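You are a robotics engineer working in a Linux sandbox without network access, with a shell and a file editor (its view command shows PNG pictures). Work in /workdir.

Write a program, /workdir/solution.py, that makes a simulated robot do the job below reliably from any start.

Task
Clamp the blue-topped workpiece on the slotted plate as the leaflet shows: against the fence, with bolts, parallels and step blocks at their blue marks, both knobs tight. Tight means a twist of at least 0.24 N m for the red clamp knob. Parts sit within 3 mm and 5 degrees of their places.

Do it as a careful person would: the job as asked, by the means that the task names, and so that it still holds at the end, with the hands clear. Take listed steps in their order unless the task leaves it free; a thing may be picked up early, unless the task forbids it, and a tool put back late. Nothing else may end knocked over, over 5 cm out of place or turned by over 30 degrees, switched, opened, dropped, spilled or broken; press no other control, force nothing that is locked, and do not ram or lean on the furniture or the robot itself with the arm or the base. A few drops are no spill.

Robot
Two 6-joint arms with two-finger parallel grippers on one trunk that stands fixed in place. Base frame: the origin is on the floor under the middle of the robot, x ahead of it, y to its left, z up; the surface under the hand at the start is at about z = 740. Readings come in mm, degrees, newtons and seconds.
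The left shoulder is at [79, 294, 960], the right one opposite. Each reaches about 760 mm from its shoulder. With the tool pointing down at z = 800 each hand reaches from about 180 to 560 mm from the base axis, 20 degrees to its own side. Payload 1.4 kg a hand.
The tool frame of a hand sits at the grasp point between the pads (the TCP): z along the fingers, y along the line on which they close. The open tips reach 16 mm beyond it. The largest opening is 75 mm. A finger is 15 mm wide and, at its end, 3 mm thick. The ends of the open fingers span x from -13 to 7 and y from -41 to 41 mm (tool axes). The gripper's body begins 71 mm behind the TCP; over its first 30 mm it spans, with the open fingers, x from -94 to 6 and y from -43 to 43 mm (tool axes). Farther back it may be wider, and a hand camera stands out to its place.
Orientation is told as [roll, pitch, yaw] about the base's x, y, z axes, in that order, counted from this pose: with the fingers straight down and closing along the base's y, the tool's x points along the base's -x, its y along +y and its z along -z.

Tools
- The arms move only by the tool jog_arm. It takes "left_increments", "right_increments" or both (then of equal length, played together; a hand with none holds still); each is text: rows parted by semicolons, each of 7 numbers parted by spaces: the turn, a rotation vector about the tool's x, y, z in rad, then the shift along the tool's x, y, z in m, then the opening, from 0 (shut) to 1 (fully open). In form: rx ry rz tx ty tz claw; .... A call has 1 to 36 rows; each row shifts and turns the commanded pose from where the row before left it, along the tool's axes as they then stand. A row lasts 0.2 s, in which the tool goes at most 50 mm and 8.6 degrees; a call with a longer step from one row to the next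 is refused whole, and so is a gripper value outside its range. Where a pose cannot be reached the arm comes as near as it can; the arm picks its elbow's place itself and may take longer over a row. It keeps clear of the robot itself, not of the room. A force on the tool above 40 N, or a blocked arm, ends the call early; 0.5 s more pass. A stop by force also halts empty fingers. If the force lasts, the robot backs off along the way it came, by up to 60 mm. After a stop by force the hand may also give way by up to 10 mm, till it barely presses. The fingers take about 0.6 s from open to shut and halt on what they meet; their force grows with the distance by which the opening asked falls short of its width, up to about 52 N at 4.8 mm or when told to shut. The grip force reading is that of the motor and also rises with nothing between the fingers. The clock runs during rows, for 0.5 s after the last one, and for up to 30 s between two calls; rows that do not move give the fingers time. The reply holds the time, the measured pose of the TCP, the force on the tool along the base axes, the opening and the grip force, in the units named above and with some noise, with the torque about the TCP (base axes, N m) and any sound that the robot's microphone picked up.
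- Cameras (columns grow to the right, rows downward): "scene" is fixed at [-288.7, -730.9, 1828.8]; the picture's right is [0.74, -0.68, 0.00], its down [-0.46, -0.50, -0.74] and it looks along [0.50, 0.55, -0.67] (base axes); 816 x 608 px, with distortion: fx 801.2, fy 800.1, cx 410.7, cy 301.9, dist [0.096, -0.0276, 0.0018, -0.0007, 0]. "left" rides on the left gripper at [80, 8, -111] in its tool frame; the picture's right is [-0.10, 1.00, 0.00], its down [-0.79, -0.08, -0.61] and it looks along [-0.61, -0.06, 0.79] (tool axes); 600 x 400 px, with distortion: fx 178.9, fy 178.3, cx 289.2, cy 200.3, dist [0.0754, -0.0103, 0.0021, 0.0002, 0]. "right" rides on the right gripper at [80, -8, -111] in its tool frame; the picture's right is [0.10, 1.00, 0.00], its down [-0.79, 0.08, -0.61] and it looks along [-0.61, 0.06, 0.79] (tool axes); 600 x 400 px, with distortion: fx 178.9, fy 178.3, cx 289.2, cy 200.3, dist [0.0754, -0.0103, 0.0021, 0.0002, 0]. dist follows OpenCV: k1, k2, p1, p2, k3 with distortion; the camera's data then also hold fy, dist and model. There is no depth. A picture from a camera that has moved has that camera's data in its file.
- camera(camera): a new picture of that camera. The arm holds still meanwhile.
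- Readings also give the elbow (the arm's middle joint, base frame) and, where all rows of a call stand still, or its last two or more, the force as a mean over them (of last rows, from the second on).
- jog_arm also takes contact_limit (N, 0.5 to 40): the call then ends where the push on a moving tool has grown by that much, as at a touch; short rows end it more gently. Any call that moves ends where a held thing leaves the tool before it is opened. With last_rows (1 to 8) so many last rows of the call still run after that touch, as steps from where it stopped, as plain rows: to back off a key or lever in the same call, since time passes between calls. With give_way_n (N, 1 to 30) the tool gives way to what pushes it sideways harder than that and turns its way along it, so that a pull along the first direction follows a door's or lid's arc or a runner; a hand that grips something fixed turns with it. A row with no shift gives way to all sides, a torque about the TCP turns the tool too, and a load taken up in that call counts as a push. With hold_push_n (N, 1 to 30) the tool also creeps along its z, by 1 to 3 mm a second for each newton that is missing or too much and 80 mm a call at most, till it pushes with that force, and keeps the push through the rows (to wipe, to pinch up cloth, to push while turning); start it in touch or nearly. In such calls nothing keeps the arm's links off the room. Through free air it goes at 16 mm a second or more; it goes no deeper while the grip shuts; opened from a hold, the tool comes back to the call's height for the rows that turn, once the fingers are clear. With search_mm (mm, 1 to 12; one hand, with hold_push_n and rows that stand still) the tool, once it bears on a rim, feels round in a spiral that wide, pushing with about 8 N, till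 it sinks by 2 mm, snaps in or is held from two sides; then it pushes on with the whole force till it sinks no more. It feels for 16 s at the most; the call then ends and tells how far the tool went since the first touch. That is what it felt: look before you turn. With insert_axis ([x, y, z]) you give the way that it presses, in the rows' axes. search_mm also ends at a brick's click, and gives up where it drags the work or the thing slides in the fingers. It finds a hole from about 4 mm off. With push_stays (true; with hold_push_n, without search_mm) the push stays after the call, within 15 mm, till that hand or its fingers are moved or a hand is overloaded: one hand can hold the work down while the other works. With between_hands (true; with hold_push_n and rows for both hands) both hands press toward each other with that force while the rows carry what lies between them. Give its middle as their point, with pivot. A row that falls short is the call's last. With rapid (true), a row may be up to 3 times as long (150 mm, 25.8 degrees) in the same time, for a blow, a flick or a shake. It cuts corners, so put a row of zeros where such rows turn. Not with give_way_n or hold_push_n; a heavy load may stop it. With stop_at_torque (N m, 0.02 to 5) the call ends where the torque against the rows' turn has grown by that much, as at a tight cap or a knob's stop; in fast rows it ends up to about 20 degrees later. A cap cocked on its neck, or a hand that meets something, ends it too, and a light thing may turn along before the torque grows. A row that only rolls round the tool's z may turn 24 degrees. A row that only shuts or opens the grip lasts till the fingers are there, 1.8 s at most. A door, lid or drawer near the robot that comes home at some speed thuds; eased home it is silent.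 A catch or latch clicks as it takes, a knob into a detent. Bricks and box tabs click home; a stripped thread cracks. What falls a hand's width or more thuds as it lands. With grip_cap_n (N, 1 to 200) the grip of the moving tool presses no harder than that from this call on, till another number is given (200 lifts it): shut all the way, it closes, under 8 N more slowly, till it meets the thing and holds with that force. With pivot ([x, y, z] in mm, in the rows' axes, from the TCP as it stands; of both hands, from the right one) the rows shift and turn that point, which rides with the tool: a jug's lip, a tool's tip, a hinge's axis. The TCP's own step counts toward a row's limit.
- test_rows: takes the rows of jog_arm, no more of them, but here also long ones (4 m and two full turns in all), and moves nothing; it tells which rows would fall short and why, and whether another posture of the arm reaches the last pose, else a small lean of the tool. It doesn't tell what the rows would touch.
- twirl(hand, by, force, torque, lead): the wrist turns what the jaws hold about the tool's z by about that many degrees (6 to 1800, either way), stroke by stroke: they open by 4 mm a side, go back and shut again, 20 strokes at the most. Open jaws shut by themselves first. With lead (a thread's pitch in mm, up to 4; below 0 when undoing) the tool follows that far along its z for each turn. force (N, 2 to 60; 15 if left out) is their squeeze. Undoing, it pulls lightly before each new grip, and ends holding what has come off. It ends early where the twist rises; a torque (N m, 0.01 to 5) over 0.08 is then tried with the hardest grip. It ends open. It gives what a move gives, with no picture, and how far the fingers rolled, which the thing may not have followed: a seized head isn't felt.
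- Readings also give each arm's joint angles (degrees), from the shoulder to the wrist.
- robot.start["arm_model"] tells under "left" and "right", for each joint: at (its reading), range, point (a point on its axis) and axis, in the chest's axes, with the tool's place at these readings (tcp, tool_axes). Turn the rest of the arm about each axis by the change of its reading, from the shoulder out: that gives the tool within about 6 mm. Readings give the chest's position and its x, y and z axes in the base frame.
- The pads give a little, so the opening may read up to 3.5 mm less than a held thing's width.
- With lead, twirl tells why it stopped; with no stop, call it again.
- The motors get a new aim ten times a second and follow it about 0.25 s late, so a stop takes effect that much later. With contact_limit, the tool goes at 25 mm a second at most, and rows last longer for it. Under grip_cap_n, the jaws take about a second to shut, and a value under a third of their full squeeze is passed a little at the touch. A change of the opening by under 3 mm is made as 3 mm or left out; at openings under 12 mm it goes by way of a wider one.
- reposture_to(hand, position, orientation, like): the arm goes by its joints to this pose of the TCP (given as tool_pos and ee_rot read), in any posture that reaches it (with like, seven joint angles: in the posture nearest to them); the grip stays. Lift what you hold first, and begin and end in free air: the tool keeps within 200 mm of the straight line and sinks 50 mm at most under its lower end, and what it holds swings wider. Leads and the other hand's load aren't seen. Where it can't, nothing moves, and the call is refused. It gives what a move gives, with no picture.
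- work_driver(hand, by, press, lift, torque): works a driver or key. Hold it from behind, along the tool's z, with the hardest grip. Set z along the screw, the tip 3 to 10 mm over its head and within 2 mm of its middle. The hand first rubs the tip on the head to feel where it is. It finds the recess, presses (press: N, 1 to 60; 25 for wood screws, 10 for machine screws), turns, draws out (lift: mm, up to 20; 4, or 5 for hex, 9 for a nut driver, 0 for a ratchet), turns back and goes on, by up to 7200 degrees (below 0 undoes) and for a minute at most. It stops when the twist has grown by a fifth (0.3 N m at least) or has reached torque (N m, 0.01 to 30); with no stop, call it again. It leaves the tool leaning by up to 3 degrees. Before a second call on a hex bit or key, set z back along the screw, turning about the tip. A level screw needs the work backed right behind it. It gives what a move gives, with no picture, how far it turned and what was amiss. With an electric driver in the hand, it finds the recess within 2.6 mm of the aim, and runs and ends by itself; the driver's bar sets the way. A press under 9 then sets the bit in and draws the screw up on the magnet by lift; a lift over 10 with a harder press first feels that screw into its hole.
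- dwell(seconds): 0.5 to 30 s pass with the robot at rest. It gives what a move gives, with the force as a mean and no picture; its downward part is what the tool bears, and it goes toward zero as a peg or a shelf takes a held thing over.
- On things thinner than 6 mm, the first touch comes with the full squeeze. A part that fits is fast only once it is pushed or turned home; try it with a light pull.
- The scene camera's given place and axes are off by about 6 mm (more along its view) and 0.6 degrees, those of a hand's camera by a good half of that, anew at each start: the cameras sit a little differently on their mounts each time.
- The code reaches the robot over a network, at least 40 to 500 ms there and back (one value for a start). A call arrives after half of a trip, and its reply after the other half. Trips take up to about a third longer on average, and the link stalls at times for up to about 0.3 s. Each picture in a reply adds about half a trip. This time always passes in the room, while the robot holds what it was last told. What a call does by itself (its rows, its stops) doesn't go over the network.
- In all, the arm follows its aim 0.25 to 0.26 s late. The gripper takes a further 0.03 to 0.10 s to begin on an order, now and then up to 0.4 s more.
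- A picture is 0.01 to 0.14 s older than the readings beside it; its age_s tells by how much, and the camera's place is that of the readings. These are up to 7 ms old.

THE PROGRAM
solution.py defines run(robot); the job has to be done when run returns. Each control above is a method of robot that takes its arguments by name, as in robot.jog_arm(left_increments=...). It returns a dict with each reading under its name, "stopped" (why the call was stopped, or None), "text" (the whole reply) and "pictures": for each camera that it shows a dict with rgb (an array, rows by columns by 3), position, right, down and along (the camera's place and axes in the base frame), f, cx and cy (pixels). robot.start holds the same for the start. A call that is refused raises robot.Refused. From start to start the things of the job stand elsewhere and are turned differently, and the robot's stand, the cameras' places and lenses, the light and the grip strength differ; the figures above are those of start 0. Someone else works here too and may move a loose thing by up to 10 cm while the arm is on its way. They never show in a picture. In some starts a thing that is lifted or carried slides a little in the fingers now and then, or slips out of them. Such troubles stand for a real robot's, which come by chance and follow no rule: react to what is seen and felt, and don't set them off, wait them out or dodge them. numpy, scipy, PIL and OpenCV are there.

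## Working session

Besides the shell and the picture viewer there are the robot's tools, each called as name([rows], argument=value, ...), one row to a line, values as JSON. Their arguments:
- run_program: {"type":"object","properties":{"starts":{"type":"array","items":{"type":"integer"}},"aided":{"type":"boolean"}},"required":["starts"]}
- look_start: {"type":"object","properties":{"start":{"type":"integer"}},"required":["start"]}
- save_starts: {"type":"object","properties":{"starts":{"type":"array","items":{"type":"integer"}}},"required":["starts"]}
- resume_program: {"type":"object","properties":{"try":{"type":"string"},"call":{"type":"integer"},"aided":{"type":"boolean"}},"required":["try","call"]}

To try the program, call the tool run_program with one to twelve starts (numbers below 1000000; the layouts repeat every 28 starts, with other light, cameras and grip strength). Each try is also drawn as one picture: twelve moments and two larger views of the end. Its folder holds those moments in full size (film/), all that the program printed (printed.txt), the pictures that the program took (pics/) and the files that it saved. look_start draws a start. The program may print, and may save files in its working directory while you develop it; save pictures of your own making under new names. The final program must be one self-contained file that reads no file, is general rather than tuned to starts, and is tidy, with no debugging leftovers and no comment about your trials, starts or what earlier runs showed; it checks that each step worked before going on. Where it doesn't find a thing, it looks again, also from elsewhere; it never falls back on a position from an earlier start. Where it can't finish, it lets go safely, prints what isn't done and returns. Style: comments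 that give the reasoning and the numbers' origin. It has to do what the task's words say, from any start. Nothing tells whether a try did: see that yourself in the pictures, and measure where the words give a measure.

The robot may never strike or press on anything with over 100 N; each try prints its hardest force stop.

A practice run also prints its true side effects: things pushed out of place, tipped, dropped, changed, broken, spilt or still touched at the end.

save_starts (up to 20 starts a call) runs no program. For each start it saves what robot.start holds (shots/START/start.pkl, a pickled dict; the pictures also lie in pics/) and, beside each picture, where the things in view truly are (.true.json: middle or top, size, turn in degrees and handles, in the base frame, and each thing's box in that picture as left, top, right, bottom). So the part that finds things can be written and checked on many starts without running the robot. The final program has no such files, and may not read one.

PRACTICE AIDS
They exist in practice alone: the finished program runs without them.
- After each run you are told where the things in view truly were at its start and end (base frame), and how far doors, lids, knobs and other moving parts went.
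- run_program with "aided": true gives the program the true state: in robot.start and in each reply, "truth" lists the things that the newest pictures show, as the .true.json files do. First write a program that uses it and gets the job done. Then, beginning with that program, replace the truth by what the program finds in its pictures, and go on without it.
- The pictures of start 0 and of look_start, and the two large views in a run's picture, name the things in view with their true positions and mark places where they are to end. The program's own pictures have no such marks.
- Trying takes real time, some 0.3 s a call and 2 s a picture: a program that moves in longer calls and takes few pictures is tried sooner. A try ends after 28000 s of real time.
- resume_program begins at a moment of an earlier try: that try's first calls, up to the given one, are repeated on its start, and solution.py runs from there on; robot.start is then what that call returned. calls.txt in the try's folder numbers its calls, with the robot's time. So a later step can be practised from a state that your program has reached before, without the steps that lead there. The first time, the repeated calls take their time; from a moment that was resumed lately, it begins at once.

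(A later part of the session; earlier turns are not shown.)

```bash
cd /workdir; ls; ls runs | tail -30; grep -E "pick|cost|plan" runs/063_start452/dbg.txt | head -60
```

```text
build.py
cal1.py
cal2.py
cal3.py
dbg.txt
dev.py
drift.py
drift2.py
ds.py
ed.py
exp
fin.py
fing1.py
geo.py
holds.py
judge.py
kin.py
lib0.py
mis.sh
mont.py
pics
plot.py
ql.py
rect.py
resume.py
runs
shots
sl.sh
solution.py
src
start0
sv.py
t_407.py
t_424.py
t_424b.py
t_424c.py
t_a.py
t_alias.py
t_asg.py
t_asg2.py
t_beam.py
t_bolt.py
t_close.py
t_crowd.py
t_edge.py
t_edge2.py
t_ent.py
t_faces.py
t_far.py
t_far2.py
t_far3.py
t_far4.py
t_final.py
t_find.py
t_fing.py
t_fing2.py
t_fric.py
t_front.py
t_inplace.py
t_insp.py
t_knob.py
t_load.py
t_loose.py
t_moved.py
t_one.py
t_org.py
t_ph.py
t_plan.py
t_rests.py
t_rev.py
t_rim.py
t_shade.py
t_shade2.py
t_shows.py
t_shows2.py
t_skew.py
t_slide.py
t_slips.py
t_state.py
tab.py
td.py
tmp
tv.py
vis0.py
058_start421
058_start422
058_start423
059_start419
060_start424
060_start425
060_start426
060_start427
060_start428
060_start429
060_start430
060_start431
060_start432
060_start433
060_start434
060_start435
061_start424
062_start424
062_start436
062_start437
062_start438
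062_start439
062_start440
062_start441
062_start442
062_start443
062_start444
062_start452
062_start457
063_start452
 pick step block left cost 20.9 w 25 tilt 52 q [-19.  80.  35.  31.  43. -44.] hold [  -3.    0.   30.   -0. -128.   -0.] to (-125.0 -10.0 -30.0 yaw -90.0 tilt 0.0)
 pick step block left cost 1.9 w 25 tilt 0 q [ 62.  59.  67.  52.  87. -27.] hold [   0.    0.   17.   -0. -180.   -0.] to (0.0 78.2 0.0 yaw 90.0 tilt 0.0)
```

```bash
cd /workdir; cat src/80_planner.py
```

```text
# ---------------------------------------------------------------- planning grasps

def on_finger(points, margin):
    """Which points (tool frame) lie within the finger's outline, seen along the closing axis."""
    x, z = points[..., X], points[..., Z]
    back = np.interp(z, [-72, -12, 8, FINGER_TIP], [-88, -29.5, -11, FINGER_END])
    return (z < FINGER_TIP + margin) & (x < FINGER_FRONT + margin) & (x > back - margin)


@functools.cache
class Grasps:
    """The ways to hold a kind of part: tool poses in the part's frame, widths and costs."""

    CELL = 1.5
    PAD = (points := grid(np.arange(-30, 7, CELL), [0], np.arange(15.25, -8, -CELL)))[on_finger(points, 0)]

    def __init__(self, kind):
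        found = [self.sample(kind, pinch, angle)
                 for pinch in kind.pinches for angle in np.arange(0, 360, 7.5)]
        self.tools, self.widths, self.costs = (np.concatenate(column) for column in zip(*found))

    def sample(self, kind, pinch, angle):
        """The grasps of a pair of faces whose fingers point one way."""
        corners = np.vstack([box(x0, x1, 0, 0, z0, z1) for x0, x1, z0, z1 in pinch.faces])
        local = apply(turn(Y, -angle), corners)
        low, size = local.min(0), np.ptp(local, axis=0)
        depths = np.unique(np.minimum([6, 9, 13, 18, 26, 36, 48, size[Z] - 1.2], size[Z] + 3))
        side = np.clip(size[X] / 2 - 5, 0, 21)
        aside = low[X] + size[X] / 2 + np.linspace(-side, side, 2 * round(side / 7) + 1)
        tools = np.array([turn(Y, angle) @ shift(x, 0, low[Z] + depth - FINGER_TIP) @ flip
                          for x in aside for depth in depths for flip in turns(2)])
        pad = apply(tools, self.PAD)
        x, z = pad[..., X, None], pad[..., Z, None]
        x0, x1, z0, z1 = pinch.faces.T
        touch = ((x > x0) & (x < x1) & (z > z0) & (z < z1)).any(-1)
        area = touch.sum(1) * self.CELL ** 2 + 1e-6
        centre = (touch[..., None] * pad).sum(1) * self.CELL ** 2 / area[:, None]
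        skin = apply(inv(pinch.frame), kind.skin)
        lever = norm((centre - skin.mean(0))[:, ::2], axis=1)
        # The part must stay out of the palm, and its wider places away from the fingers.
        held = apply(inv(tools), skin)
        wider = abs(skin[:, Y]) > pinch.width / 2 + 0.3
        fits = (held[..., Z].min(1) > -52) & ~on_finger(held[:, wider], 1.5).any(1) & (area > 20)
        costs = 50 / np.minimum(area, 160) + lever / 18 + pinch.width ** 2 / 9000
        tools = pinch.frame @ tools
        if kind.faces is not None:
            sight = unit((tools @ CAMERA_MOUNT[1])[:, :3, 3] - kind.solid.middle)
            costs += 1.5 * ramp((sight @ kind.faces.T).max(1), 0.4, 0.2)
        return tools[fits], np.full(fits.sum(), pinch.width), costs[fits]


class Stop:
    """Somewhere a part is taken from or brought to, with what each grasp costs there.

    `poses` are equally good poses of the part. From each it must also be able to make the
    `moves` (motions in the world frame). Tilting the fingers by `tilt` degrees costs one unit.
    With `closing`, they have to close along that world axis.
    """

    SPARE = 3.5  # mm between a pad and the part as the fingers come and go

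    def __init__(self, rig, kind, poses, relief, moves=(), tilt=40, toll=0, closing=None):
        self.rig, self.kind, self.poses, self.relief = rig, kind, poses, relief
        self.grasps = Grasps(kind)
        self.moves = [np.eye(4), *moves]
        tools = poses[:, None] @ self.grasps.tools
        # With a level closing axis the fingers can come and go straight down and up.
        sound = (tools[..., Z, Z] < -0.36) & (abs(tools[..., Z, Y]) < 0.3)
        if closing is not None:
            sound &= abs(tools[..., closing, Y]) > 0.9
        sound[sound] = (tools[sound][:, Z] @ HAND_OUTLINE.T).min(1) > TABLE
        tools = tools[sound]
        lean = np.degrees(np.arccos(-tools[:, Z, Z].clip(-1, 1)))
        # Near the trunk, the beam may stand between the hand's camera and the part.
        to_base = inv(rig.bench.fixtures[BEAM])
        eyes = (to_base @ raised(tools, 20) @ CAMERA_MOUNT[1])[:, :3, 3]
        toll = toll + 2 * BEAM.hides(eyes, kind.middle(to_base @ poses[0]))
        self.costs = np.full((2,) + sound.shape, np.inf)
        for costs, arm in zip(self.costs, rig.arms):
            q = arm.joints(np.array([*self.moves, shift(z=35)])[:, None] @ tools)
            costs[sound] = (comfort(q).max(0) + 1.5 * stretch(q[0]) + arm.distrust(q[0])
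                            + (lean / tilt) ** 2 + toll)
        self.checked = ~np.isfinite(self.costs).any(0)

    def check(self, grasps):
        """Add the cost of tight room to these grasps; that is too slow to do for all."""
        i, j = np.nonzero(~self.checked[:, grasps])
        j = grasps[j]
        self.checked[i, j] = True
        tools = self.poses[i] @ self.grasps.tools[j]
        opening = np.minimum(self.grasps.widths[j] + 2 * self.SPARE, MAX_OPENING)
        room = np.min([self.relief.hand_room(move @ tools, opening, 0.7) for move in self.moves], 0)
        tips = FINGER_SKIN[::12] + opening[:, None, None] * [0, 0.5, 0]
        litter = self.rig.bench.in_litter(apply(tools, np.hstack([tips, tips * [1, -1, 1]])))
        self.costs[:, i, j] += np.where(room < 0, np.inf, 2.5 / (room.clip(0) + 1) + litter / 4)

    def pose_for(self, arm, grasp):
        return self.poses[self.costs[arm, :, grasp].argmin()]


class Move:
    """The first move on the cheapest way from `origin` to `target`, by way of other stops if
    that pays. Room is checked only along the way that looks best, until that way stands."""

    def __init__(self, origin, target, others=()):
        stops, grasps, self.kind = [target, *others, origin], origin.grasps, origin.kind
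        unchecked = True
        while unchecked:
            unchecked = False
            visit = np.array([stop.costs.min(1).ravel() for stop in stops])
            # The cost from each stop to the target; four moves bring any part upright and there.
            onward = np.r_[0, np.full(len(others) + 1, np.inf)]
            for _ in range(4):
                arrive = (visit + onward[:, None])[:-1]
                leave = visit + np.tile(grasps.costs, 2) + arrive.min(0)
                onward[1:] = leave[1:].min(1)
            self.cost, here = onward[-1], len(stops) - 1
            if np.isinf(self.cost):
                return
            while here:
                best = np.argsort(leave[here])[:120]
                there, (arm, grasp) = arrive[:, best[0]].argmin(), divmod(best[0], len(grasps.costs))
                if stops[here] is origin:
                    self.arm, self.target = origin.rig.arms[arm], stops[there]
                    self.width, self.hold = grasps.widths[grasp], inv(grasps.tools[grasp])
                    self.start, self.end = origin.pose_for(arm, grasp), self.target.pose_for(arm, grasp)
                for stop in (stops[here], stops[there]):
                    if not stop.checked[:, grasp].all():
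                        unchecked = True
                        stop.check(np.unique(best[np.isfinite(leave[here, best])] % len(grasps.costs)))
                here = there

    def feasible(self):
        if np.isinf(self.cost):
            raise Mishap(f"neither arm has a way to take a {self.kind.name} as it is needed")
        return self


def table_spots(rig, kind, point, but=()):
    """Free spots of the table: three where both arms reach best, and one near a point."""
    spots, room = rig.bench.free_spots(kind, but)
    far = np.max([norm((spots - arm.shoulder)[:, :2], axis=1) for arm in rig.arms], 0)
    cramped = ramp(spots[:, X] - rig.arms[0].shoulder[X], 230, 170)  # the wrist would meet the trunk
    chosen = []
    for distance in (far, far, far, norm(spots - point, axis=1)):
        cost = distance / 60 - np.minimum(room, 70) / 15 + 2.5 * cramped
        cost += sum(10 * (norm(spots - spot, axis=1) < 70) for spot in chosen)
        chosen.append(spots[cost.argmin()])
    return chosen


def table_stops(rig, thing, relief):
    kind, stops = thing.kind, []
    spots = table_spots(rig, kind, thing.middle, [thing])
    # An upright part is left so; any other may have to be turned over step by step. Near the
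    # table the hand can swing through hardly 90 degrees, so a lean may have to do.
    upright = (thing.pose @ kind.symmetry)[:, Z, Z].max() > 0.9
    for rest in kind.rests[:1] if upright else kind.rests + kind.leans:
        alike = ((rest @ kind.symmetry @ inv(rest))[:, Z, Z] > 0.99).sum()
        stops += [Stop(rig, kind, shift(*spot) @ turn(Z, heading) @ rest @ kind.symmetry, relief,
                       toll=kind.middle(rest)[Z] / 40 + kind.levelled(rest)[1] / 20)
                  for spot in spots for heading in np.arange(0, 360 / alike, 30)]
    return stops


def askew(rig, thing, relief, skew):
    """The stop at which a thing is taken with the hand turned by `skew` degrees either way.

    It swings into line as the fingers close, if they reach well over both of its faces; if they
    catch only a corner, it is squeezed out.
    """
    kind, turned = thing.kind, about(thing.middle, turn(Z, [skew, -skew])) @ thing.pose
    stop = Stop(rig, kind, (turned[:, None] @ kind.symmetry).reshape(-1, 4, 4), relief, toll=skew / 12)
    i, j = np.nonzero(~stop.checked)
    skin = apply(inv(stop.poses[i] @ stop.grasps.tools[j]) @ thing.pose, kind.skin)
    for depth, toll in ((6, 5), (11, skew / 20)):
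        span = np.ptp(skin[..., Y] * on_finger(skin + [0, 0, depth], 0), axis=1)
        stop.costs[:, i, j] += toll * (span < 0.9 * stop.grasps.widths[j])
    return stop


def plan(rig, thing, target):
    """The next move of a thing towards the target: straight there, or to a spot on the table."""
    kind, relief = thing.kind, target.relief
    origin = Stop(rig, kind, thing.pose @ kind.symmetry, relief)
    move = Move(origin, target)
    if move.cost < 6:
        return move
    others = table_stops(rig, thing, relief)
    move = Move(origin, target, others)
    for skew in (12, 24, 36):  # for what lies at the very edge of reach
        if np.isfinite(move.cost) and stretch(move.arm.joints(move.start @ inv(move.hold))) < 0.6:
            break
        move = min(move, Move(askew(rig, thing, relief, skew), target, others), key=lambda move: move.cost)
    return move.feasible()
```

```bash
cd /workdir; cat src/70_rig.py; cat t_state.py; cat exp/farblock.py
```

```text
# ---------------------------------------------------------------- looking and getting about

PARKED = np.array([-35.0, 0.0, 100.0, 75.0, 90.0, -30.0])  # out to the arm's own side
CRUISE = TABLE + 46  # above any part that someone may have put in the way


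def hand_poses(headings, tilts):
    """Tool orientations with level closing axis: turned about z, then the fingers tipped forward."""
    pairs = grid(headings, tilts)
    return turn(Z, pairs[:, 0]) @ FINGERS_DOWN @ turn(Y, -pairs[:, 1]), pairs


def body_room(q):
    """By how many mm the hand stays out of the robot's guard round its beam and its shoulder,
    and its camera away from the upper arm."""
    tool = forward(q, 1)
    balls = apply(tool, GUARD_BALLS[:, :3])
    beam = norm((balls[..., ::2] - [140, 850]).clip(0), axis=-1)
    post = norm((balls - SHOULDER + [0, 0, 60]).clip([-np.inf, -np.inf, 0]), axis=-1) - 60
    upper_arm = shift(*SHOULDER) @ turn(Z, -q[..., 0]) @ shift(SHOULDER_OFFSET) @ turn(Y, q[..., 1])
    camera = (inv(upper_arm) @ tool @ CAMERA_MOUNT[1])[..., :3, 3]
    camera[..., Z] -= camera[..., Z].clip(-60, UPPER_ARM)
    return np.minimum((np.minimum(beam, post) - GUARD_BALLS[:, 3]).min(-1), norm(camera, axis=-1) - 95)


def comfort(q, slack=0):
    """A cost that grows near the joints' limits; infinite where the arm has no room to trim or
    comes too close to the robot itself."""
    room = joint_room(q)
    cost, sound = np.full(room.shape, np.inf), room > 3 - slack
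    cost[sound] = np.where(body_room(q[sound]) > -slack, 8 / np.maximum(room[sound], 3), np.inf)
    return cost


def stretch(q):
    """From 0 to 1, how nearly straight the arm is; then it jerks by 3 mm instead of 1."""
    return ramp(np.nan_to_num(q[..., 2]), 55, 35)


def joint_path(waypoints):
    """Points about two degrees apart on the straight joint moves through the waypoints."""
    return np.vstack([np.linspace(a, b, int(abs(b - a).max() / 2) + 2)
                      for a, b in zip(waypoints, waypoints[1:])])


class Rig:
    """The two arms with their cameras, and the bench as far as it is known."""

    def __init__(self, robot):
        self.arms = [Arm(robot, "left"), Arm(robot, "right")]
        self.bench = Bench()

    def other(self, arm):
        return self.arms[arm is self.arms[0]]

    def snap(self, arm, search=False):
        """Take a picture and, where it shows enough of the plate, calibrate the arm by it."""
        picture, model = arm.picture(), arm.model

        def plate_in_camera(state):
            return inv(model.tool(arm.q, arm.play, state) @ model.mount(state))

        def view(locked=False):
            blockers = hand_blockers(arm.tool, arm.width + 0.4 if arm.load else arm.opening)
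            return View(picture, inv(plate_in_camera(model.state)), blockers, arm.brown, locked)

        others = self.bench.solids()[1:]
        if arm.load:
            others.append((arm.load.kind.solid, arm.tool @ arm.hold))
        first = view()
        if search:
            loose = np.diag([6, 6, 10, 3, 3, 2.0])
            fit = best_fit([first], PLATE_MARKS, plate_guesses(first), loose)
            fit = Fit([first], PLATE_MARKS, fit.pose, loose)
        else:
            fit = Fit([first], PLATE_MARKS, np.eye(4), 1.5 * model.doubt(plate_in_camera), others)
        if fit.count <= 150 or fit.support <= 0.5:
            return first
        model.absorb(plate_in_camera, inv(first.pose) @ fit.pose, fit.information)
        return view(locked=True)

    def see_fingers(self, arm):
        """Find how the camera sits on its mount, from the fingers' outline."""
        model = arm.model

        def hand_in_camera(state):
            return inv(model.mount(state))

        view = View(arm.picture(), model.mount())
        basis = 1.5 * model.doubt(hand_in_camera)
        fit = Fit([view], finger_marks(arm.opening), np.eye(4), basis)
        if fit.support > 0.5:
            model.absorb(hand_in_camera, inv(view.pose) @ fit.pose, fit.information)

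    def calibrate(self, arm):
        """Find the plate, then learn the arm's errors from views of it all round."""
        self.other(arm).follow([PARKED], 34)
        for x, y in ((330, 130), (300, 40), (380, 200), (260, 130)):
            arm.follow([backward(shift(x, arm.side * y, 965) @ FINGERS_DOWN, arm.side)], 34)
            arm.synchronise()
            for opening in (25, MAX_OPENING):
                arm.grip(opening)
                self.see_fingers(arm)
            if self.snap(arm, search=True).locked:
                break
        else:
            raise Mishap("the slotted plate was not found")
        self.bench.fixtures[BEAM] = arm.model.base()
        views = []
        for heading, tilt, distance in ((0, 20, 270), (-25, 35, 250), (-60, 20, 230),
                                        (35, 15, 220), (-20, 50, 200)):
            for view in self.look(arm, (0, 0, 0), distance, heading=heading * arm.side, tilt=tilt):
                views.append(view if view.locked else self.snap(arm, search=True))
        self.bench.fixtures[BEAM] = arm.model.base()
        arm.brown[:] = table_brown(views)

    def room(self, arm, relief, tools, headroom):
        """Sideways room of the hand and its load."""
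        room = relief.hand_room(tools, arm.opening, headroom)
        if arm.load:
            room = np.minimum(room, relief.room(apply(tools @ arm.hold, arm.load.kind.skin), headroom))
        return room

    def rise(self, arm, q, height):
        """Waypoints from q upward; aslant where the arm cannot go straight up."""
        tool = arm.model.tool(q)
        inward = unit((arm.shoulder - tool[:3, 3]) * [1, 1, 0])
        for slant in (0, 0.4, -0.4, 0.9, -0.9):
            offsets = np.outer(np.linspace(0, height, height // 25 + 2), slant * inward + [0, 0, 1])
            path = arm.joints(np.array([shift(*offset) @ tool for offset in offsets[1:]]))
            if np.isfinite(comfort(path, 2)).all():
                return list(path)
        return []

    def route(self, arm, goal):
        """The lowest way to the joint angles `goal` that has room, or else the roomiest."""
        relief, options = self.bench.relief(floor=CRUISE), []
        between = np.r_[(arm.q[0] + goal[0]) / 2, 10, 95, 70, 90, (arm.q[5] + goal[5]) / 2]
        for height, detour in [(h, []) for h in (0, 20, 45, 75, 110, 160)] + [(75, [between])]:
            up, down = ([q, *self.rise(arm, q, height)] if height else [q] for q in (arm.q, goal))
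            path = joint_path([up[-1], *detour, down[-1]])
            room = self.room(arm, relief, arm.model.tool(path), 7)
            # Each end has been judged by itself, so only the way between them counts.
            away = np.minimum(abs(path - arm.q).max(1), abs(path - goal).max(1)) > 1.5
            faults = (room[away] < 5).sum() + 3 * np.isinf(comfort(path[away], 3)).sum()
            options.append((faults, [*up[1:], *detour, *down[::-1]]))
            if not faults:
                break
        return min(options, key=lambda option: option[0])[1]

    def travel(self, arm, goal):
        """Go to the joint angles `goal`, with the other arm out of the way."""
        if goal is not PARKED and abs(self.other(arm).q - PARKED).max() > 10:
            self.travel(self.other(arm), PARKED)
        arm.follow(self.route(arm, goal), 34)
        arm.synchronise()

    def viewpoint(self, arm, point, distance, radius=40, heading=None, tilt=0, avoid=()):
        """Joint angles from which the camera sees `point` clear of the fingers, or None.

        The line of sight is about `tilt` from the vertical, and unlike those of the views in
        `avoid`.
        """
        poses, pairs = hand_poses(np.arange(-180, 180, 15), np.arange(-30, 61, 10))
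        # Between the picture's upper edge and the fingertips there are 44 degrees of free sight.
        half = min(np.degrees(np.arctan(radius / distance)), 21)
        down = np.tan(np.radians(np.linspace(half - 5, 35 - half, 3)))
        rays = unit(np.array([(-x, y, 1) for x in down for y in (-0.45, 0, 0.45)]))
        mount = arm.model.mount()[:3, 3]
        tools = np.repeat(poses, len(rays), 0)
        pairs, rays = np.repeat(pairs, len(rays), 0), np.tile(rays, (len(poses), 1))
        sight = np.einsum("nij,nj->ni", tools[:, :3, :3], rays)
        tools[:, :3, 3] = point - distance * sight - tools[:, :3, :3] @ mount
        q = arm.joints(tools)
        cost = comfort(q) + arm.distrust(q) + abs(np.nan_to_num(q) - arm.q).max(1) / 120 + abs(rays[:, 1])
        cost += abs(np.degrees(np.arccos(-sight[:, 2].clip(-1, 1))) - tilt) / 15
        if heading is not None:
            cost += abs((pairs[:, 0] - heading + 180) % 360 - 180) / 20
        for view in avoid:
            cost += 4 * np.exp(-(norm(sight - unit(point - view.eye), axis=1) / 0.5) ** 2)
        for solid, pose in self.bench.fixtures.items():
            eyes = apply(inv(pose), point - distance * sight)
            middle, front = apply(inv(pose), point + [[0, 0, 5], [-radius / 2, 0, 5]])
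            cost[solid.hides(eyes, middle)] += np.inf if solid is BEAM else 2
            cost[solid.hides(eyes, front)] += 4 if solid is BEAM else 2
        best = np.argsort(cost)[:min(300, np.isfinite(cost).sum())]
        best = best[self.room(arm, self.bench.relief(floor=CRUISE), tools[best], 10) >= 12]
        return q[best[0]] if len(best) else None

    def look(self, arm, point, distance, **wishes):
        """A list with one view of the point; it is empty where the arm has no view of it."""
        for extra in (0, 30, 70, 130):
            q = self.viewpoint(arm, np.array(point, float), distance + extra, **wishes)
            if q is not None:
                with contextlib.suppress(Mishap):  # an arm that is stopped tries from farther off
                    self.travel(arm, q)
                    return [self.snap(arm)]
        return []
from dev import *
import types
src=open('/workdir/exp/log.py').read()
FIX=dict(plate=PLATE,board=BOARD,leaflet=LEAFLET,beam=BEAM,tall=TALL_ZONE,lz=LEAFLET_ZONE);CALLS=[0]
exec(src[src.index('def load_state'):src.index('_do=Job.do')])
def job_at(run,check,snap=None):
    d=pickle.load(open('/workdir/shots/0/start.pkl','rb'));job=Job(types.SimpleNamespace(start=d))
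    load_state(job,pickle.load(open(f'/workdir/runs/{run}/check.pkl','rb'))[check])
    if snap:
        L,get=runviews(run)
        for t,(n,p) in zip(job.bench.things,get(snap).info['things']): t.pose=p
    return job
def tilt(t): return np.degrees(np.arccos(-t[...,2,2]))
def _bld(self):
    save_state(self,'surveyed')
    for t in self.bench.things: dbg('PRINT survey',t.kind.name,P6(t.pose),vs_truth(self.rig,t))
    t=max((t for t in self.bench.things if t.kind is BLOCK),key=lambda t:999 if t.pose is None else norm(t.middle))
    self.scout.locate(t);save_state(self,'located')
    for o in self.bench.things:
        if o.kind is BLOCK and o is not t: self.placed[BLOCK,-1]=o;o.goal=o.pose
    self.scout.review([o]);self.check_loose_parts=lambda *a,**k:None
    self.do(BLOCK,1,lengthwise(0,78.2,0,1),self.stand)
Job.build=_bld;Job.inspect=lambda s:None
```

```bash
cd /workdir; cat runs/063_start452/dbg.txt | cut -c1-220 | head -80; ls runs/062_start452; cat runs/062_start452/printed.txt
```

```text
     grip 25.0 -> 25.0
     grip 75.0 -> 74.8
    snap 3 l t=10 plate n=971 s=0.64 [-29.9  84.2  -0.5  -2.8   0.2   5.9]
    snap 4 l t=13 plate n=924 s=0.76 [-1.2 -6.3 -0.3 -0.7  0.3  0. ]
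    snap 5 l t=17 plate n=1004 s=0.71 [-1.1  0.2  1.8 -0.  -0.  -0.1]
    snap 6 l t=20 plate n=763 s=0.74 [ 0.7 -0.2 -0.2  0.  -0.2 -0. ]
    snap 7 l t=25 plate n=886 s=0.81 [ 1.1 -0.3 -0.2 -0.  -0.1  0.1]
    snap 8 l t=29 plate n=999 s=0.76 [-0.5  0.1  0.5  0.   0.1  0.1]
    snap 9 l t=33 plate n=725 s=0.70 [-1.4 -0.4 -1.1 -0.1  0.2 -0. ]
    snap 10 l t=37 plate n=792 s=0.65 [ 0.1  1.9 -2.1  0.5  0.  -0. ]
    snap 11 l t=40 plate n=924 s=0.71 [ 0.7 -0.  -1.1  0.2  0.  -0. ]
    snap 12 l t=46 plate n=63 s=0.79 UNLOCKED
    snap 13 l t=49 plate n=707 s=0.66 [ 3.4 -0.5  0.9 -0.2 -0.4  0.1]
     grip 25.0 -> 25.2
     grip 75.0 -> 74.9
    snap 16 r t=62 plate n=1036 s=0.80 [-29.9  96.5   5.7   2.5   1.9  -2.1]
    snap 17 r t=66 plate n=927 s=0.88 [-1.4  5.2  1.4  0.9 -0.1 -0.2]
    snap 18 r t=70 plate n=1000 s=0.90 [ 0.4  0.6  0.3  0.   0.  -0.1]
    snap 19 r t=73 plate n=759 s=0.93 [-0.8  0.1 -0.4 -0.1  0.1 -0. ]
    snap 20 r t=78 plate n=887 s=0.93 [ 0.1  0.3 -0.2  0.  -0.  -0. ]
    snap 21 r t=83 plate n=913 s=0.89 [-0.2  1.6  0.7  0.1  0.  -0. ]
    snap 22 r t=87 plate n=854 s=0.87 [-0.8  1.1 -0.2  0.1  0.   0. ]
    snap 23 r t=91 plate n=684 s=0.85 [-0.5 -1.3 -1.5 -0.3 -0.1  0.1]
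    snap 24 r t=94 plate n=112 s=0.93 UNLOCKED
    snap 25 r t=98 plate n=0 s=0.00 UNLOCKED
    snap 26 r t=101 plate n=109 s=0.97 UNLOCKED
   sightings bolt [24, 25, 26] 0.87+0.47 [ 139. -269.   17.] | 0.74+0.48 [ 135. -337.   17.] | 0.40+0.35 [ 143. -374.  -16.] | 0.38+0.13 [150. 284.   8.]
   sightings fence [24, 25, 26] 0.81+0.65 [ 106. -264.   -4.] | 0.58+0.29 [ 110. -246.   15.] | 0.49+0.30 [ 103. -274.   10.] | 0.50+0.27 [ -70. -406.  -24.]
   sightings parallel [24, 25, 26] 0.76+0.41 [ 83. 262. -23.] | 0.53+0.37 [-115.  277.  -23.] | 0.30+0.15 [ 125. -461.  -23.] | 0.52+0.32 [201.  33. -23.]
   sightings workpiece [24, 25, 26] 0.82+0.57 [-143.   94.  -20.] | 0.41+0.25 [197.  91.  -0.] | 0.35+0.07 [ 382. -210.  -20.] | 0.38+0.11 [-87. -40.   3.]
   sightings step block [24, 25, 26] 0.68+0.38 [119. 168.  -9.] | 0.61+0.28 [ 20. 220. -25.] | 0.59+0.27 [111. 177. -21.] | 0.60+0.21 [148. 260. -28.]
   sightings strap [24, 25, 26] 0.82+0.51 [ 20. 225. -25.] | 0.78+0.39 [146. 257. -27.] | 0.58+0.08 [315. 279. -25.] | 0.63+0.11 [288. 288.   6.]
   sightings washer [24, 25, 26] 0.50+0.70 [ -11. -261.  -12.] | 0.36+0.67 [ -15. -329.  -11.] | 0.21+0.25 [-159. -151.  -22.] | 0.09+0.19 [ 78. 285. -27.]
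   sightings knob [24, 25, 26] 0.64+0.48 [-159. -145.  -20.] | 0.58+0.52 [-141. -335.  -20.]
   sightings bearing cap [24, 25, 26] 0.78+0.66 [ -70. -395.  -24.] | 0.79+0.57 [  23. -394.  -22.] | 0.62+0.35 [ 109. -264.  -10.]
   sightings parallel [24, 25, 26] 0.53+0.37 [-115.  277.  -23.] | 0.30+0.15 [ 125. -461.  -23.] | 0.52+0.32 [201.  33. -23.] | 0.12+0.29 [ -77. -405.  -28.]
   sightings step block [24, 25, 26] 0.68+0.38 [119. 168.  -9.] | 0.59+0.27 [111. 177. -21.] | 0.58+0.13 [304. 282.  -8.] | 0.57+0.15 [313. 278. -23.]
    snap 27 r t=133 plate n=910 s=0.87 [-0.7  1.5  0.6  0.2  0.   0. ]
    snap 28 r t=137 plate n=642 s=0.93 [-0.5 -0.1  0.1  0.   0.1  0.1]
    snap 29 r t=141 plate n=48 s=0.80 UNLOCKED
    snap 30 r t=144 plate n=0 s=0.00 UNLOCKED
    snap 31 r t=147 plate n=87 s=0.88 UNLOCKED
    snap 32 r t=151 plate n=0 s=0.00 UNLOCKED
    snap 33 r t=155 plate n=693 s=0.83 [-0.2 -0.1 -0.6 -0.2  0.  -0. ]
    snap 34 l t=166 plate n=799 s=0.68 [-1.2  0.1 -0.6  0.1  0.1 -0. ]
    snap 35 l t=172 plate n=0 s=0.00 UNLOCKED
    snap 36 l t=176 plate n=107 s=0.84 UNLOCKED
    snap 37 l t=180 plate n=0 s=0.00 UNLOCKED
    snap 38 l t=184 plate n=0 s=0.00 UNLOCKED
    snap 39 l t=188 plate n=674 s=0.82 [ 1.7 -1.6  1.6 -0.3 -0.1  0.1]
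   sightings step block [37, 38, 39] 0.79+0.26 [304. 282.  -8.] | 0.62+0.17 [143. 244.  -7.] | 0.56+0.15 [313. 278. -23.] | 0.48+0.11 [ 24. 216.  -6.]
PRINT survey bolt (138.5 -268.9 -22.0 yaw 86.7 tilt 0.2) err [-0.5 -0.7 -0. ] yaw -0
PRINT survey bolt (135.0 -337.2 -22.1 yaw 86.8 tilt 0.2) err [ -3.9 -69.   -0.1] yaw -0
PRINT survey fence (105.9 -263.7 -23.0 yaw 78.5 tilt 0.1) err [-0.1 -1.7 -1. ] yaw 0
PRINT survey parallel (82.8 262.0 -31.2 yaw 2.9 tilt 0.0) err [ 1.8 -1.  -1.2] yaw -0
PRINT survey parallel (-115.2 276.8 -31.4 yaw 40.8 tilt 0.0) err [ 0.8 -0.2 -1.4] yaw -0
PRINT survey workpiece (-142.6 93.7 -30.1 yaw 98.3 tilt 0.1) err [ 0.4 -0.3 -0.1] yaw 0
PRINT survey step block (119.0 168.3 -31.2 yaw 134.4 tilt 0.0) err [ 2.  -1.7 -0.7] yaw 0
PRINT survey step block (303.8 281.9 -30.7 yaw -19.8 tilt 0.0) err [ 2.8 -1.2 -0.2] yaw 0
PRINT survey strap (20.4 225.1 -30.0 yaw -91.2 tilt 0.1) err [ 0.4  0.1 -0. ] yaw -0
PRINT survey strap (146.2 256.6 -31.6 yaw -100.9 tilt 0.0) err [ 2.2 -1.4 -1.6] yaw -1
PRINT survey washer (-11.1 -260.6 -13.6 yaw -3.3 tilt 0.2) err [ 3.9 67.4 -0.6] yaw -0
PRINT survey washer (-15.0 -328.6 -13.4 yaw -3.3 tilt 0.2) err [-0.  -0.6 -0.4] yaw -0
PRINT survey knob (-159.1 -145.1 -29.9 yaw 33.0 tilt 0.0) err [ 0.9 -0.1  0.1] yaw -0
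PRINT survey knob (-140.8 -334.9 -29.8 yaw -1.6 tilt 0.0) err [0.2 0.1 0.2] yaw 0
    snap 40 l t=201 plate n=0 s=0.00 UNLOCKED
    snap 41 l t=204 plate n=0 s=0.00 UNLOCKED
   sightings step block [40, 41] 0.62+0.23 [303. 282.  -9.] | 0.63+0.20 [307. 280. -28.] | 0.48+0.08 [289. 279. -17.] | 0.44+0.07 [291. 297. -19.]
  inspect step block None  cpu 42
    snap 42 l t=208 plate n=0 s=0.00 UNLOCKED
    snap 43 l t=212 plate n=0 s=0.00 UNLOCKED
    snap 44 l t=217 plate n=143 s=0.63 UNLOCKED
   sightings step block [42, 43, 44] 0.68+0.28 [301. 282.  -8.] | 0.54+0.23 [308. 276. -23.] | 0.43+0.09 [292. 294. -17.] | 0.39+0.07 [378. 247. -24.]
    snap 45 l t=221 plate n=0 s=0.00 UNLOCKED
    snap 46 l t=224 plate n=0 s=0.00 UNLOCKED
   sightings step block [45, 46] 0.61+0.30 [301. 282.  -8.] | 0.59+0.16 [307. 280. -26.] | 0.44+0.06 [302. 295. -17.]
   sightings strap [45, 46] 0.58+0.19 [307. 280. -25.] | 0.21+0.12 [326. 273. -24.]
  inspect step block (300.9 282.0 -30.0 yaw -20.6 tilt 0.1) err [-0.1 -1.   0.5] yaw -1 cpu 46
    snap 47 r t=237 plate n=540 s=0.74 [-0.8 -0.8 -3.  -0.4 -0.1  0.1]
    snap 48 r t=247 plate n=0 s=0.00 UNLOCKED
calls.txt
film
film.png
pics
printed.txt
solution.py
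Mishap: the left arm was stopped (stopped in row 11 (left hand): the held thing left the tool; the commanded pose is now the measured one).
Mishap: neither arm has a way to take a step block as it is needed.
Mishap: neither arm has a way to take a step block as it is needed.
Mishap: neither arm has a way to take a step block as it is needed.
Mishap: neither arm has a way to take a step block as it is needed.
Mishap: the fingers did not get down round a step block.
Mishap: neither arm has a way to take a step block as it is needed.
Mishap: neither arm has a way to take a step block as it is needed.
Mishap: neither arm has a way to take a step block as it is needed.
Mishap: neither arm has a way to take a step block as it is needed.
Mishap: neither arm has a way to take a step block as it is needed.
Not done: a step block could not be put in its place; step block not placed; strap not placed; strap not placed; washer not placed; washer not placed; knob not placed; knob not placed.
```

```bash
cd /workdir; cat src/85_handler.py
```

```text
# ---------------------------------------------------------------- handling parts

class Handler:
    """Takes parts up and sets them down, and checks each move in the hand's camera."""

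    PAD_MIDDLE = np.array([0, 0, 8.0])
    HELD = 0.2  # the share of its outline that a held part shows at least
    # Where a part catches on a rim, it is tried at these offsets (mm) along and across the
    # camera's line of sight; along it, the picture tells least.
    OFFSETS = [(0, 0), (0, 0), (1, 0), (-1, 0), (0, 0.8), (0, -0.8), (2, 0), (-2, 0)]

    def __init__(self, rig, scout):
        self.rig, self.scout, self.bench = rig, scout, rig.bench

    def track(self, thing, arm, sideways=2.0, height=0.3):
        """Renew a thing's pose from where the hand is; Mishap if it has gone."""
        view, kind = self.rig.snap(arm), thing.kind
        # With the plate out of sight, the calibration errs by some 0.5 % of the distance from it.
        drift = 0 if view.locked else norm(thing.middle[:2]) / 200
        doubt = flat_doubt(thing.pose, np.hypot(sideways, drift), 2, np.hypot(height, drift))
        sighting = Sighting([view], kind, thing.pose, doubt, self.bench.solids([thing]))
        if sighting.fit.count < 15:
            return  # it is out of sight, so the fingers will have to tell
        # A part scores 0.6 even in a poor picture, and bare table next to nothing.
        if sighting.contrast + sighting.fit.support < max(0.55 - 0.1 * len(thing.not_at), 0.3):
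            thing.not_at.append(thing.pose)
            # At first it has most likely been moved; after that, the view may be to blame.
            raise (arm.fail if thing.not_at[1:] else Mishap)(f"a {kind.name} is not where it was expected")
        thing.pose = thing.last_known = sighting.pose

    def fit_load(self, arm, view, slide, sideways):
        """Fit the load in a picture. Its weight may have drawn it down by about `slide`."""
        down = np.r_[-arm.tool[Z, :3] * [1, 0, 1], 0, 0, 0]
        spread = np.c_[np.diag([sideways, 0.4, 0.5, 1, 1 + slide / 4, 1.5]), slide * down]
        pad = shift(*self.PAD_MIDDLE)
        basis = jacobian(lambda x: pad @ twist(spread @ x) @ inv(pad) @ arm.hold, np.zeros(7))
        return Fit([view], arm.load.kind.solid, arm.tool @ arm.hold, basis, self.bench.solids())

    def see_load(self, arm, fresh=False):
        """Check how the load sits in the fingers; returns whether it has slid.

        One picture tells little about depth, so a hold that still fits is left as it is.
        """
        view, kind = self.rig.snap(arm), arm.load.kind
        fit, loose = self.fit_load(arm, view, 0, 0.7), self.fit_load(arm, view, 3, 2 if fresh else 0.7)
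        if loose.support * loose.count > 1.12 * fit.support * fit.count + 4:
            fit = loose
        if fit.support < self.HELD:
            raise Mishap(f"a {kind.name} does not sit in the fingers as it should")
        gap = untwist(inv(arm.tool @ arm.hold) @ fit.pose)
        slid = gap @ fit.information @ gap > 25
        if fresh or slid:
            arm.hold = inv(arm.tool) @ fit.pose
        return slid

    def feel_load(self, arm, pose, doubt):
        """The load bears on what would carry it at `pose`. With its height known to within
        `doubt`, one picture tells its place, and so the hold, much better."""
        kind, view = arm.load.kind, self.rig.snap(arm)
        guess = arm.tool @ arm.hold
        error = kind.solid.lowest(pose) - kind.solid.lowest(guess)
        error -= np.clip(error, -doubt, doubt)
        # The error lies mostly along the line of sight, unless that is nearly level.
        sight = unit(kind.middle(guess) - view.eye)
        guess = shift(*error * sight[:2] * sight[Z] / max(sight[Z] ** 2, 0.25), error) @ guess
        fit = Fit([view], kind.solid, guess, flat_doubt(guess, 1.5, 1, 0.15, 0.4), self.bench.solids())
        if fit.support > self.HELD:
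            arm.hold = inv(arm.tool) @ fit.pose

    def headroom(self, arm, tool, relief):
        """How far the hand and its load must rise from `tool` to clear all that lies round."""
        heights = np.arange(20, 90, 5)
        tools = raised(tool, heights)
        clear = self.rig.room(arm, relief, tools, 8) >= 12
        reach = np.isfinite(comfort(arm.joints(tools), 2))
        return heights[reach & clear].min(initial=heights[reach].max(initial=35))

    def opening_for(self, thing, tool, width):
        """The opening that leaves the fingers most room, inside and outside."""
        skin = apply(inv(tool) @ thing.pose, thing.kind.skin)
        width = 2 * abs(skin[on_finger(skin, 1), Y]).max(initial=width / 2)
        openings = np.minimum(width + np.array([6, 8, 10, 13, 16]), MAX_OPENING)
        outside = self.bench.relief([thing]).hand_room(np.repeat(tool[None], 5, 0), openings, 0.3)
        return openings[np.minimum(outside + 1, (openings - width) / 2).argmax()]

    def straddle(self, thing, move):
        """Bring the open fingers down on both sides of a thing; returns the tool's aim."""
        arm, kind = move.arm, thing.kind
        grasp = inv(thing.pose) @ move.start @ inv(move.hold)  # the tool's pose in the part's frame
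        tool = thing.pose @ grasp
        arm.grip(self.opening_for(thing, tool, move.width))
        height = self.headroom(arm, tool, self.bench.relief(floor=CRUISE))
        self.rig.travel(arm, arm.joints(raised(tool, height)))
        self.track(thing, arm)
        # The last look is taken with the fingertips just above the part.
        tip = apply(tool, np.array([[0, 0, FINGER_TIP]]))[0, Z]
        above = np.clip(apply(thing.pose, kind.solid.corners)[:, Z].max() + 6 - tip, 10, height)
        arm.line(raised(thing.pose @ grasp, above), 8)
        self.track(thing, arm)
        tool = thing.pose @ grasp
        sideways = np.clip((arm.opening - move.width) / 6, 0.7, 1.3)
        arm.settle(raised(tool, above), [sideways, sideways, 3, 1.5, 1.5, 1.5], self.PAD_MIDDLE)
        arm.line(raised(tool, 1), 5, free=False)
        slack = np.array([1.2, 1.2, 0.7, 1.5, 1.5, 1.5]) + stretch(arm.q) * np.array([0.6, 0.6, 1.5, 0, 0, 0])
        arm.settle(tool, slack, self.PAD_MIDDLE)
        if (short := -arm.miss(tool, self.PAD_MIDDLE)[Z]) > 2:
            arm.sink(self.PAD_MIDDLE, short - 2, 2)
        if arm.miss(tool, self.PAD_MIDDLE)[Z] < -2.5:
            raise arm.fail(f"the fingers did not get down round a {kind.name}")
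        return tool

    def close(self, thing, move):
        move.arm.grip(0)
        if not -4.5 < move.arm.opening - move.width < 2.5:
            raise move.arm.fail(f"the fingers missed a {thing.kind.name}")

    def grasp(self, thing, move):
        arm, tool = move.arm, self.straddle(thing, move)
        # Closing squares the part to the pads and centres it; along them it stays where it was.
        slip = untwist(inv(arm.tool) @ tool) * [1, 0, 1, 0, 1, 0]
        self.close(thing, move)
        arm.load, arm.hold, arm.width = thing, twist(slip) @ move.hold, move.width
        thing.pose = None

    def lift(self, arm):
        """Go up until the hand and its load are clear: straight, if the arm can."""
        start = arm.tool
        height = self.headroom(arm, start, self.bench.relief(floor=CRUISE))
        try:
            if joint_room(arm.joints(raised(start, np.linspace(0, height, 6)))).min() > 0.5:
                arm.line(raised(start, height), 7, free=False)
            else:
                arm.sink(self.PAD_MIDDLE, -height, 0)
        except Mishap:
            if not (arm.load and arm.overloaded):
                raise
        # Even under the heaviest part the soft arm rises by more than half of its command.
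        if arm.load and (arm.overloaded or height >= 30 and (arm.tool - start)[Z, 3] < height / 4):
            self.abandon(arm, start @ arm.hold)

    def abandon(self, arm, pose):
        """Let go of a load that holds the hand down. It is caught, or no loose part at all."""
        thing = arm.load
        self.let_go(arm, pose)
        thing.not_at += [pose] * 3
        raise arm.fail(f"a {thing.kind.name} does not come free")

    def carry(self, arm, pose):
        """Bring the load to a clear height over a pose."""
        for _ in range(3):
            tool = pose @ inv(arm.hold)
            if np.isinf(comfort(arm.joints(tool), 2)):
                raise Mishap(f"the {arm.name} arm cannot bring a {arm.load.kind.name} there")
            self.rig.travel(arm, arm.joints(raised(tool, self.headroom(arm, tool, self.bench.relief()))))
            if not self.see_load(arm):
                break
        if self.bench.relief().hand_room((pose @ inv(arm.hold))[None], arm.opening + 6, -0.5) < 0:
            raise Mishap(f"a {arm.load.kind.name} has slid too far in the fingers")

    def height(self, arm, pose):
        """How far the load is above a pose."""
        return (arm.tool @ arm.hold - pose)[Z, 3]

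    def approach(self, arm, pose, least, most, slack=0.4, lean=1.0):
        """Line the load up above a pose, then let it sink to between `least` and `most` below it.

        A plain move ends up to 3 mm off, so it aims higher than the trims, which must not let
        the load touch either.
        """
        arm.line(arm.up_the_arc(pose @ inv(arm.hold), arm.hold[:3, 3], 6), 6)
        if (height := self.height(arm, pose)) < 2.5:
            arm.sink(arm.hold[:3, 3], height - 2.5, -2)
        for leeway in (1, 1.4, 1.8):
            self.see_load(arm)
            point, tool = arm.hold[:3, 3], pose @ inv(arm.hold)
            hover, sideways = arm.up_the_arc(tool, point, 4.3), leeway * slack
            if arm.settle(hover, [sideways, sideways, 2.2, lean, lean, leeway], point, on_arc=True):
                break
        arm.sink(point, self.height(arm, pose) + least, most - least)

    def push(self, arm, pose):
        """Press the load straight towards a pose; returns by how much it stays short.

        The arm is so soft that 10 mm make only 2 N sideways and 5 N downward.
        """
        tool = pose @ inv(arm.hold)
        arm.line(tool, 3, free=False)
        return arm.miss(tool, arm.hold[:3, 3])[:3]

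    def insert(self, arm, mouth, depth):
        """Lower the load by `depth` into its hole or onto its bolt, which it meets at `mouth`."""
        self.carry(arm, mouth)
        sight = unit(arm.tool @ arm.model.mount()[:, 2] * [1, 1, 0, 0])[:3]
        for offset in np.array(self.OFFSETS) @ [sight, np.cross([0, 0, 1], sight)]:
            pose = shift(*offset) @ mouth
            self.approach(arm, pose, 1.5, 3.5)
            # Sinking on aslant would jam it; now that it is guided, a straight push will do.
            self.push(arm, raised(pose, -8))
            if self.height(arm, pose) < -2:
                self.push(arm, raised(pose, -depth - 4))
                if self.height(arm, pose) < -0.6 * depth:
                    return
            self.feel_load(arm, mouth, 1)
        raise arm.fail(f"a {arm.load.kind.name} would not go in")

    def lower(self, arm, pose):
        """Press the load lightly down to a pose, and check that it has got there."""
        for press in (3, 7):
            self.push(arm, raised(pose, -press))
            if self.height(arm, pose) < 3:
                return
        raise arm.fail(f"a {arm.load.kind.name} does not go all the way down")

    def touch_down(self, arm, pose, slack):
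        """Stand the load, which is above it, on a flat support; returns how far off it lands."""
        self.approach(arm, pose, -1, 4, slack, 1.8)
        if self.height(arm, pose) > 4.5:  # all it might meet is 9 mm high or more
            raise arm.fail(f"a {arm.load.kind.name} met something before it was down")
        self.feel_load(arm, pose, 0)
        return norm((arm.tool @ arm.hold - pose)[:2, 3])

    def put(self, arm, pose):
        """Stand the load at a pose, lifting it again as long as it lands too far off."""
        for allowed in (0.9, 1.1, 1.3, 1.5):
            if self.touch_down(arm, pose, 0.5) < allowed:
                return

    def let_go(self, arm, pose):
        """Let go of the load, which then rests at about `pose`, and lift the hand off it."""
        arm.relax()
        thing = arm.load
        thing.pose = arm.tool @ arm.hold
        arm.grip(self.opening_for(thing, arm.tool, arm.width))
        arm.load = None
        thing.pose = thing.last_known = shift(*(thing.pose - pose)[:2, 3]) @ pose
        self.lift(arm)

    def release(self, arm, pose):
        """Let go of the load and see where it has come to rest."""
        thing = arm.load
        self.let_go(arm, pose)
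        self.track(thing, arm, 1.5, 0.15)

    def fetch(self, thing, target):
        """Take a thing in a grasp that suits the stop that `target()` makes; returns the move."""
        for _ in range(6):
            self.scout.locate(thing)
            stop = target()
            move = plan(self.rig, thing, stop)
            self.grasp(thing, move)
            self.lift(move.arm)
            self.see_load(move.arm, fresh=True)
            if move.target is stop:
                return move
            self.carry(move.arm, move.end)
            self.touch_down(move.arm, move.end, 1.5)
            level = thing.kind.levelled(move.end)[0]
            self.release(move.arm, raised(level, TABLE - thing.kind.solid.lowest(level)))
        raise Mishap(f"a {thing.kind.name} could not be brought into a fit grasp")

    def set_aside(self, arm):
        """Put the load down on a free spot of the table, however it sits in the fingers."""
        thing, relief = arm.load, self.bench.relief()
        self.lift(arm)
        spots = table_spots(self.rig, thing.kind, arm.tool[:3, 3])
        poses = np.array([shift(*spot) @ turn(Z, heading) @ rest @ same for spot in spots
                          for heading in range(0, 360, 30) for rest in thing.kind.rests
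                          for same in thing.kind.symmetry])
        tools = poses @ inv(arm.hold)
        cost = comfort(arm.joints(tools)) + 6 * tools[:, Z, Z] - poses[:, Z, Z]
        best = np.argsort(cost)[:min(60, np.isfinite(cost).sum())]
        if not len(best):
            raise Mishap(f"there is nowhere to put a {thing.kind.name} down")
        # If it has slid up between the fingers, it must be let go just above the table.
        gaps = np.arange(0, 40, 2)
        room = np.array([relief.hand_room(raised(tools[best], gap), arm.opening + 6) for gap in gaps])
        lowest = np.where(room.max(0) > 1, gaps[(room > 1).argmax(0)], 99)
        choice = (cost[best] + lowest).argmin()
        tool = raised(tools[best[choice]], lowest[choice])
        self.rig.travel(arm, arm.joints(raised(tool, self.headroom(arm, tool, relief))))
        self.rig.snap(arm)
        arm.line(raised(tool, -1), 5, free=False)
        self.let_go(arm, poses[best[choice]])

    def recover(self):
        """After a mishap: empty the hands safely and take them clear."""
        for arm in self.rig.arms:
            if arm.load:
                arm.grip(0)
                pose = arm.tool @ arm.hold
                if arm.opening < 2.5:
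                    arm.load.pose = arm.load.last_known = pose  # the search begins where it fell
                    arm.load = None
                elif in_slot(arm.load.kind, pose):
                    self.let_go(arm, pose)
                else:
                    self.set_aside(arm)
            elif arm.claw == 0:
                arm.grip(arm.opening + 10)
            if abs(arm.q - PARKED).max() > 10:
                self.lift(arm)

    def withdraw(self):
        """End with empty hands, well clear of the work."""
        for _ in range(3):
            with contextlib.suppress(Mishap):
                self.recover()
                for arm in self.rig.arms:
                    self.rig.travel(arm, PARKED)
                return
```

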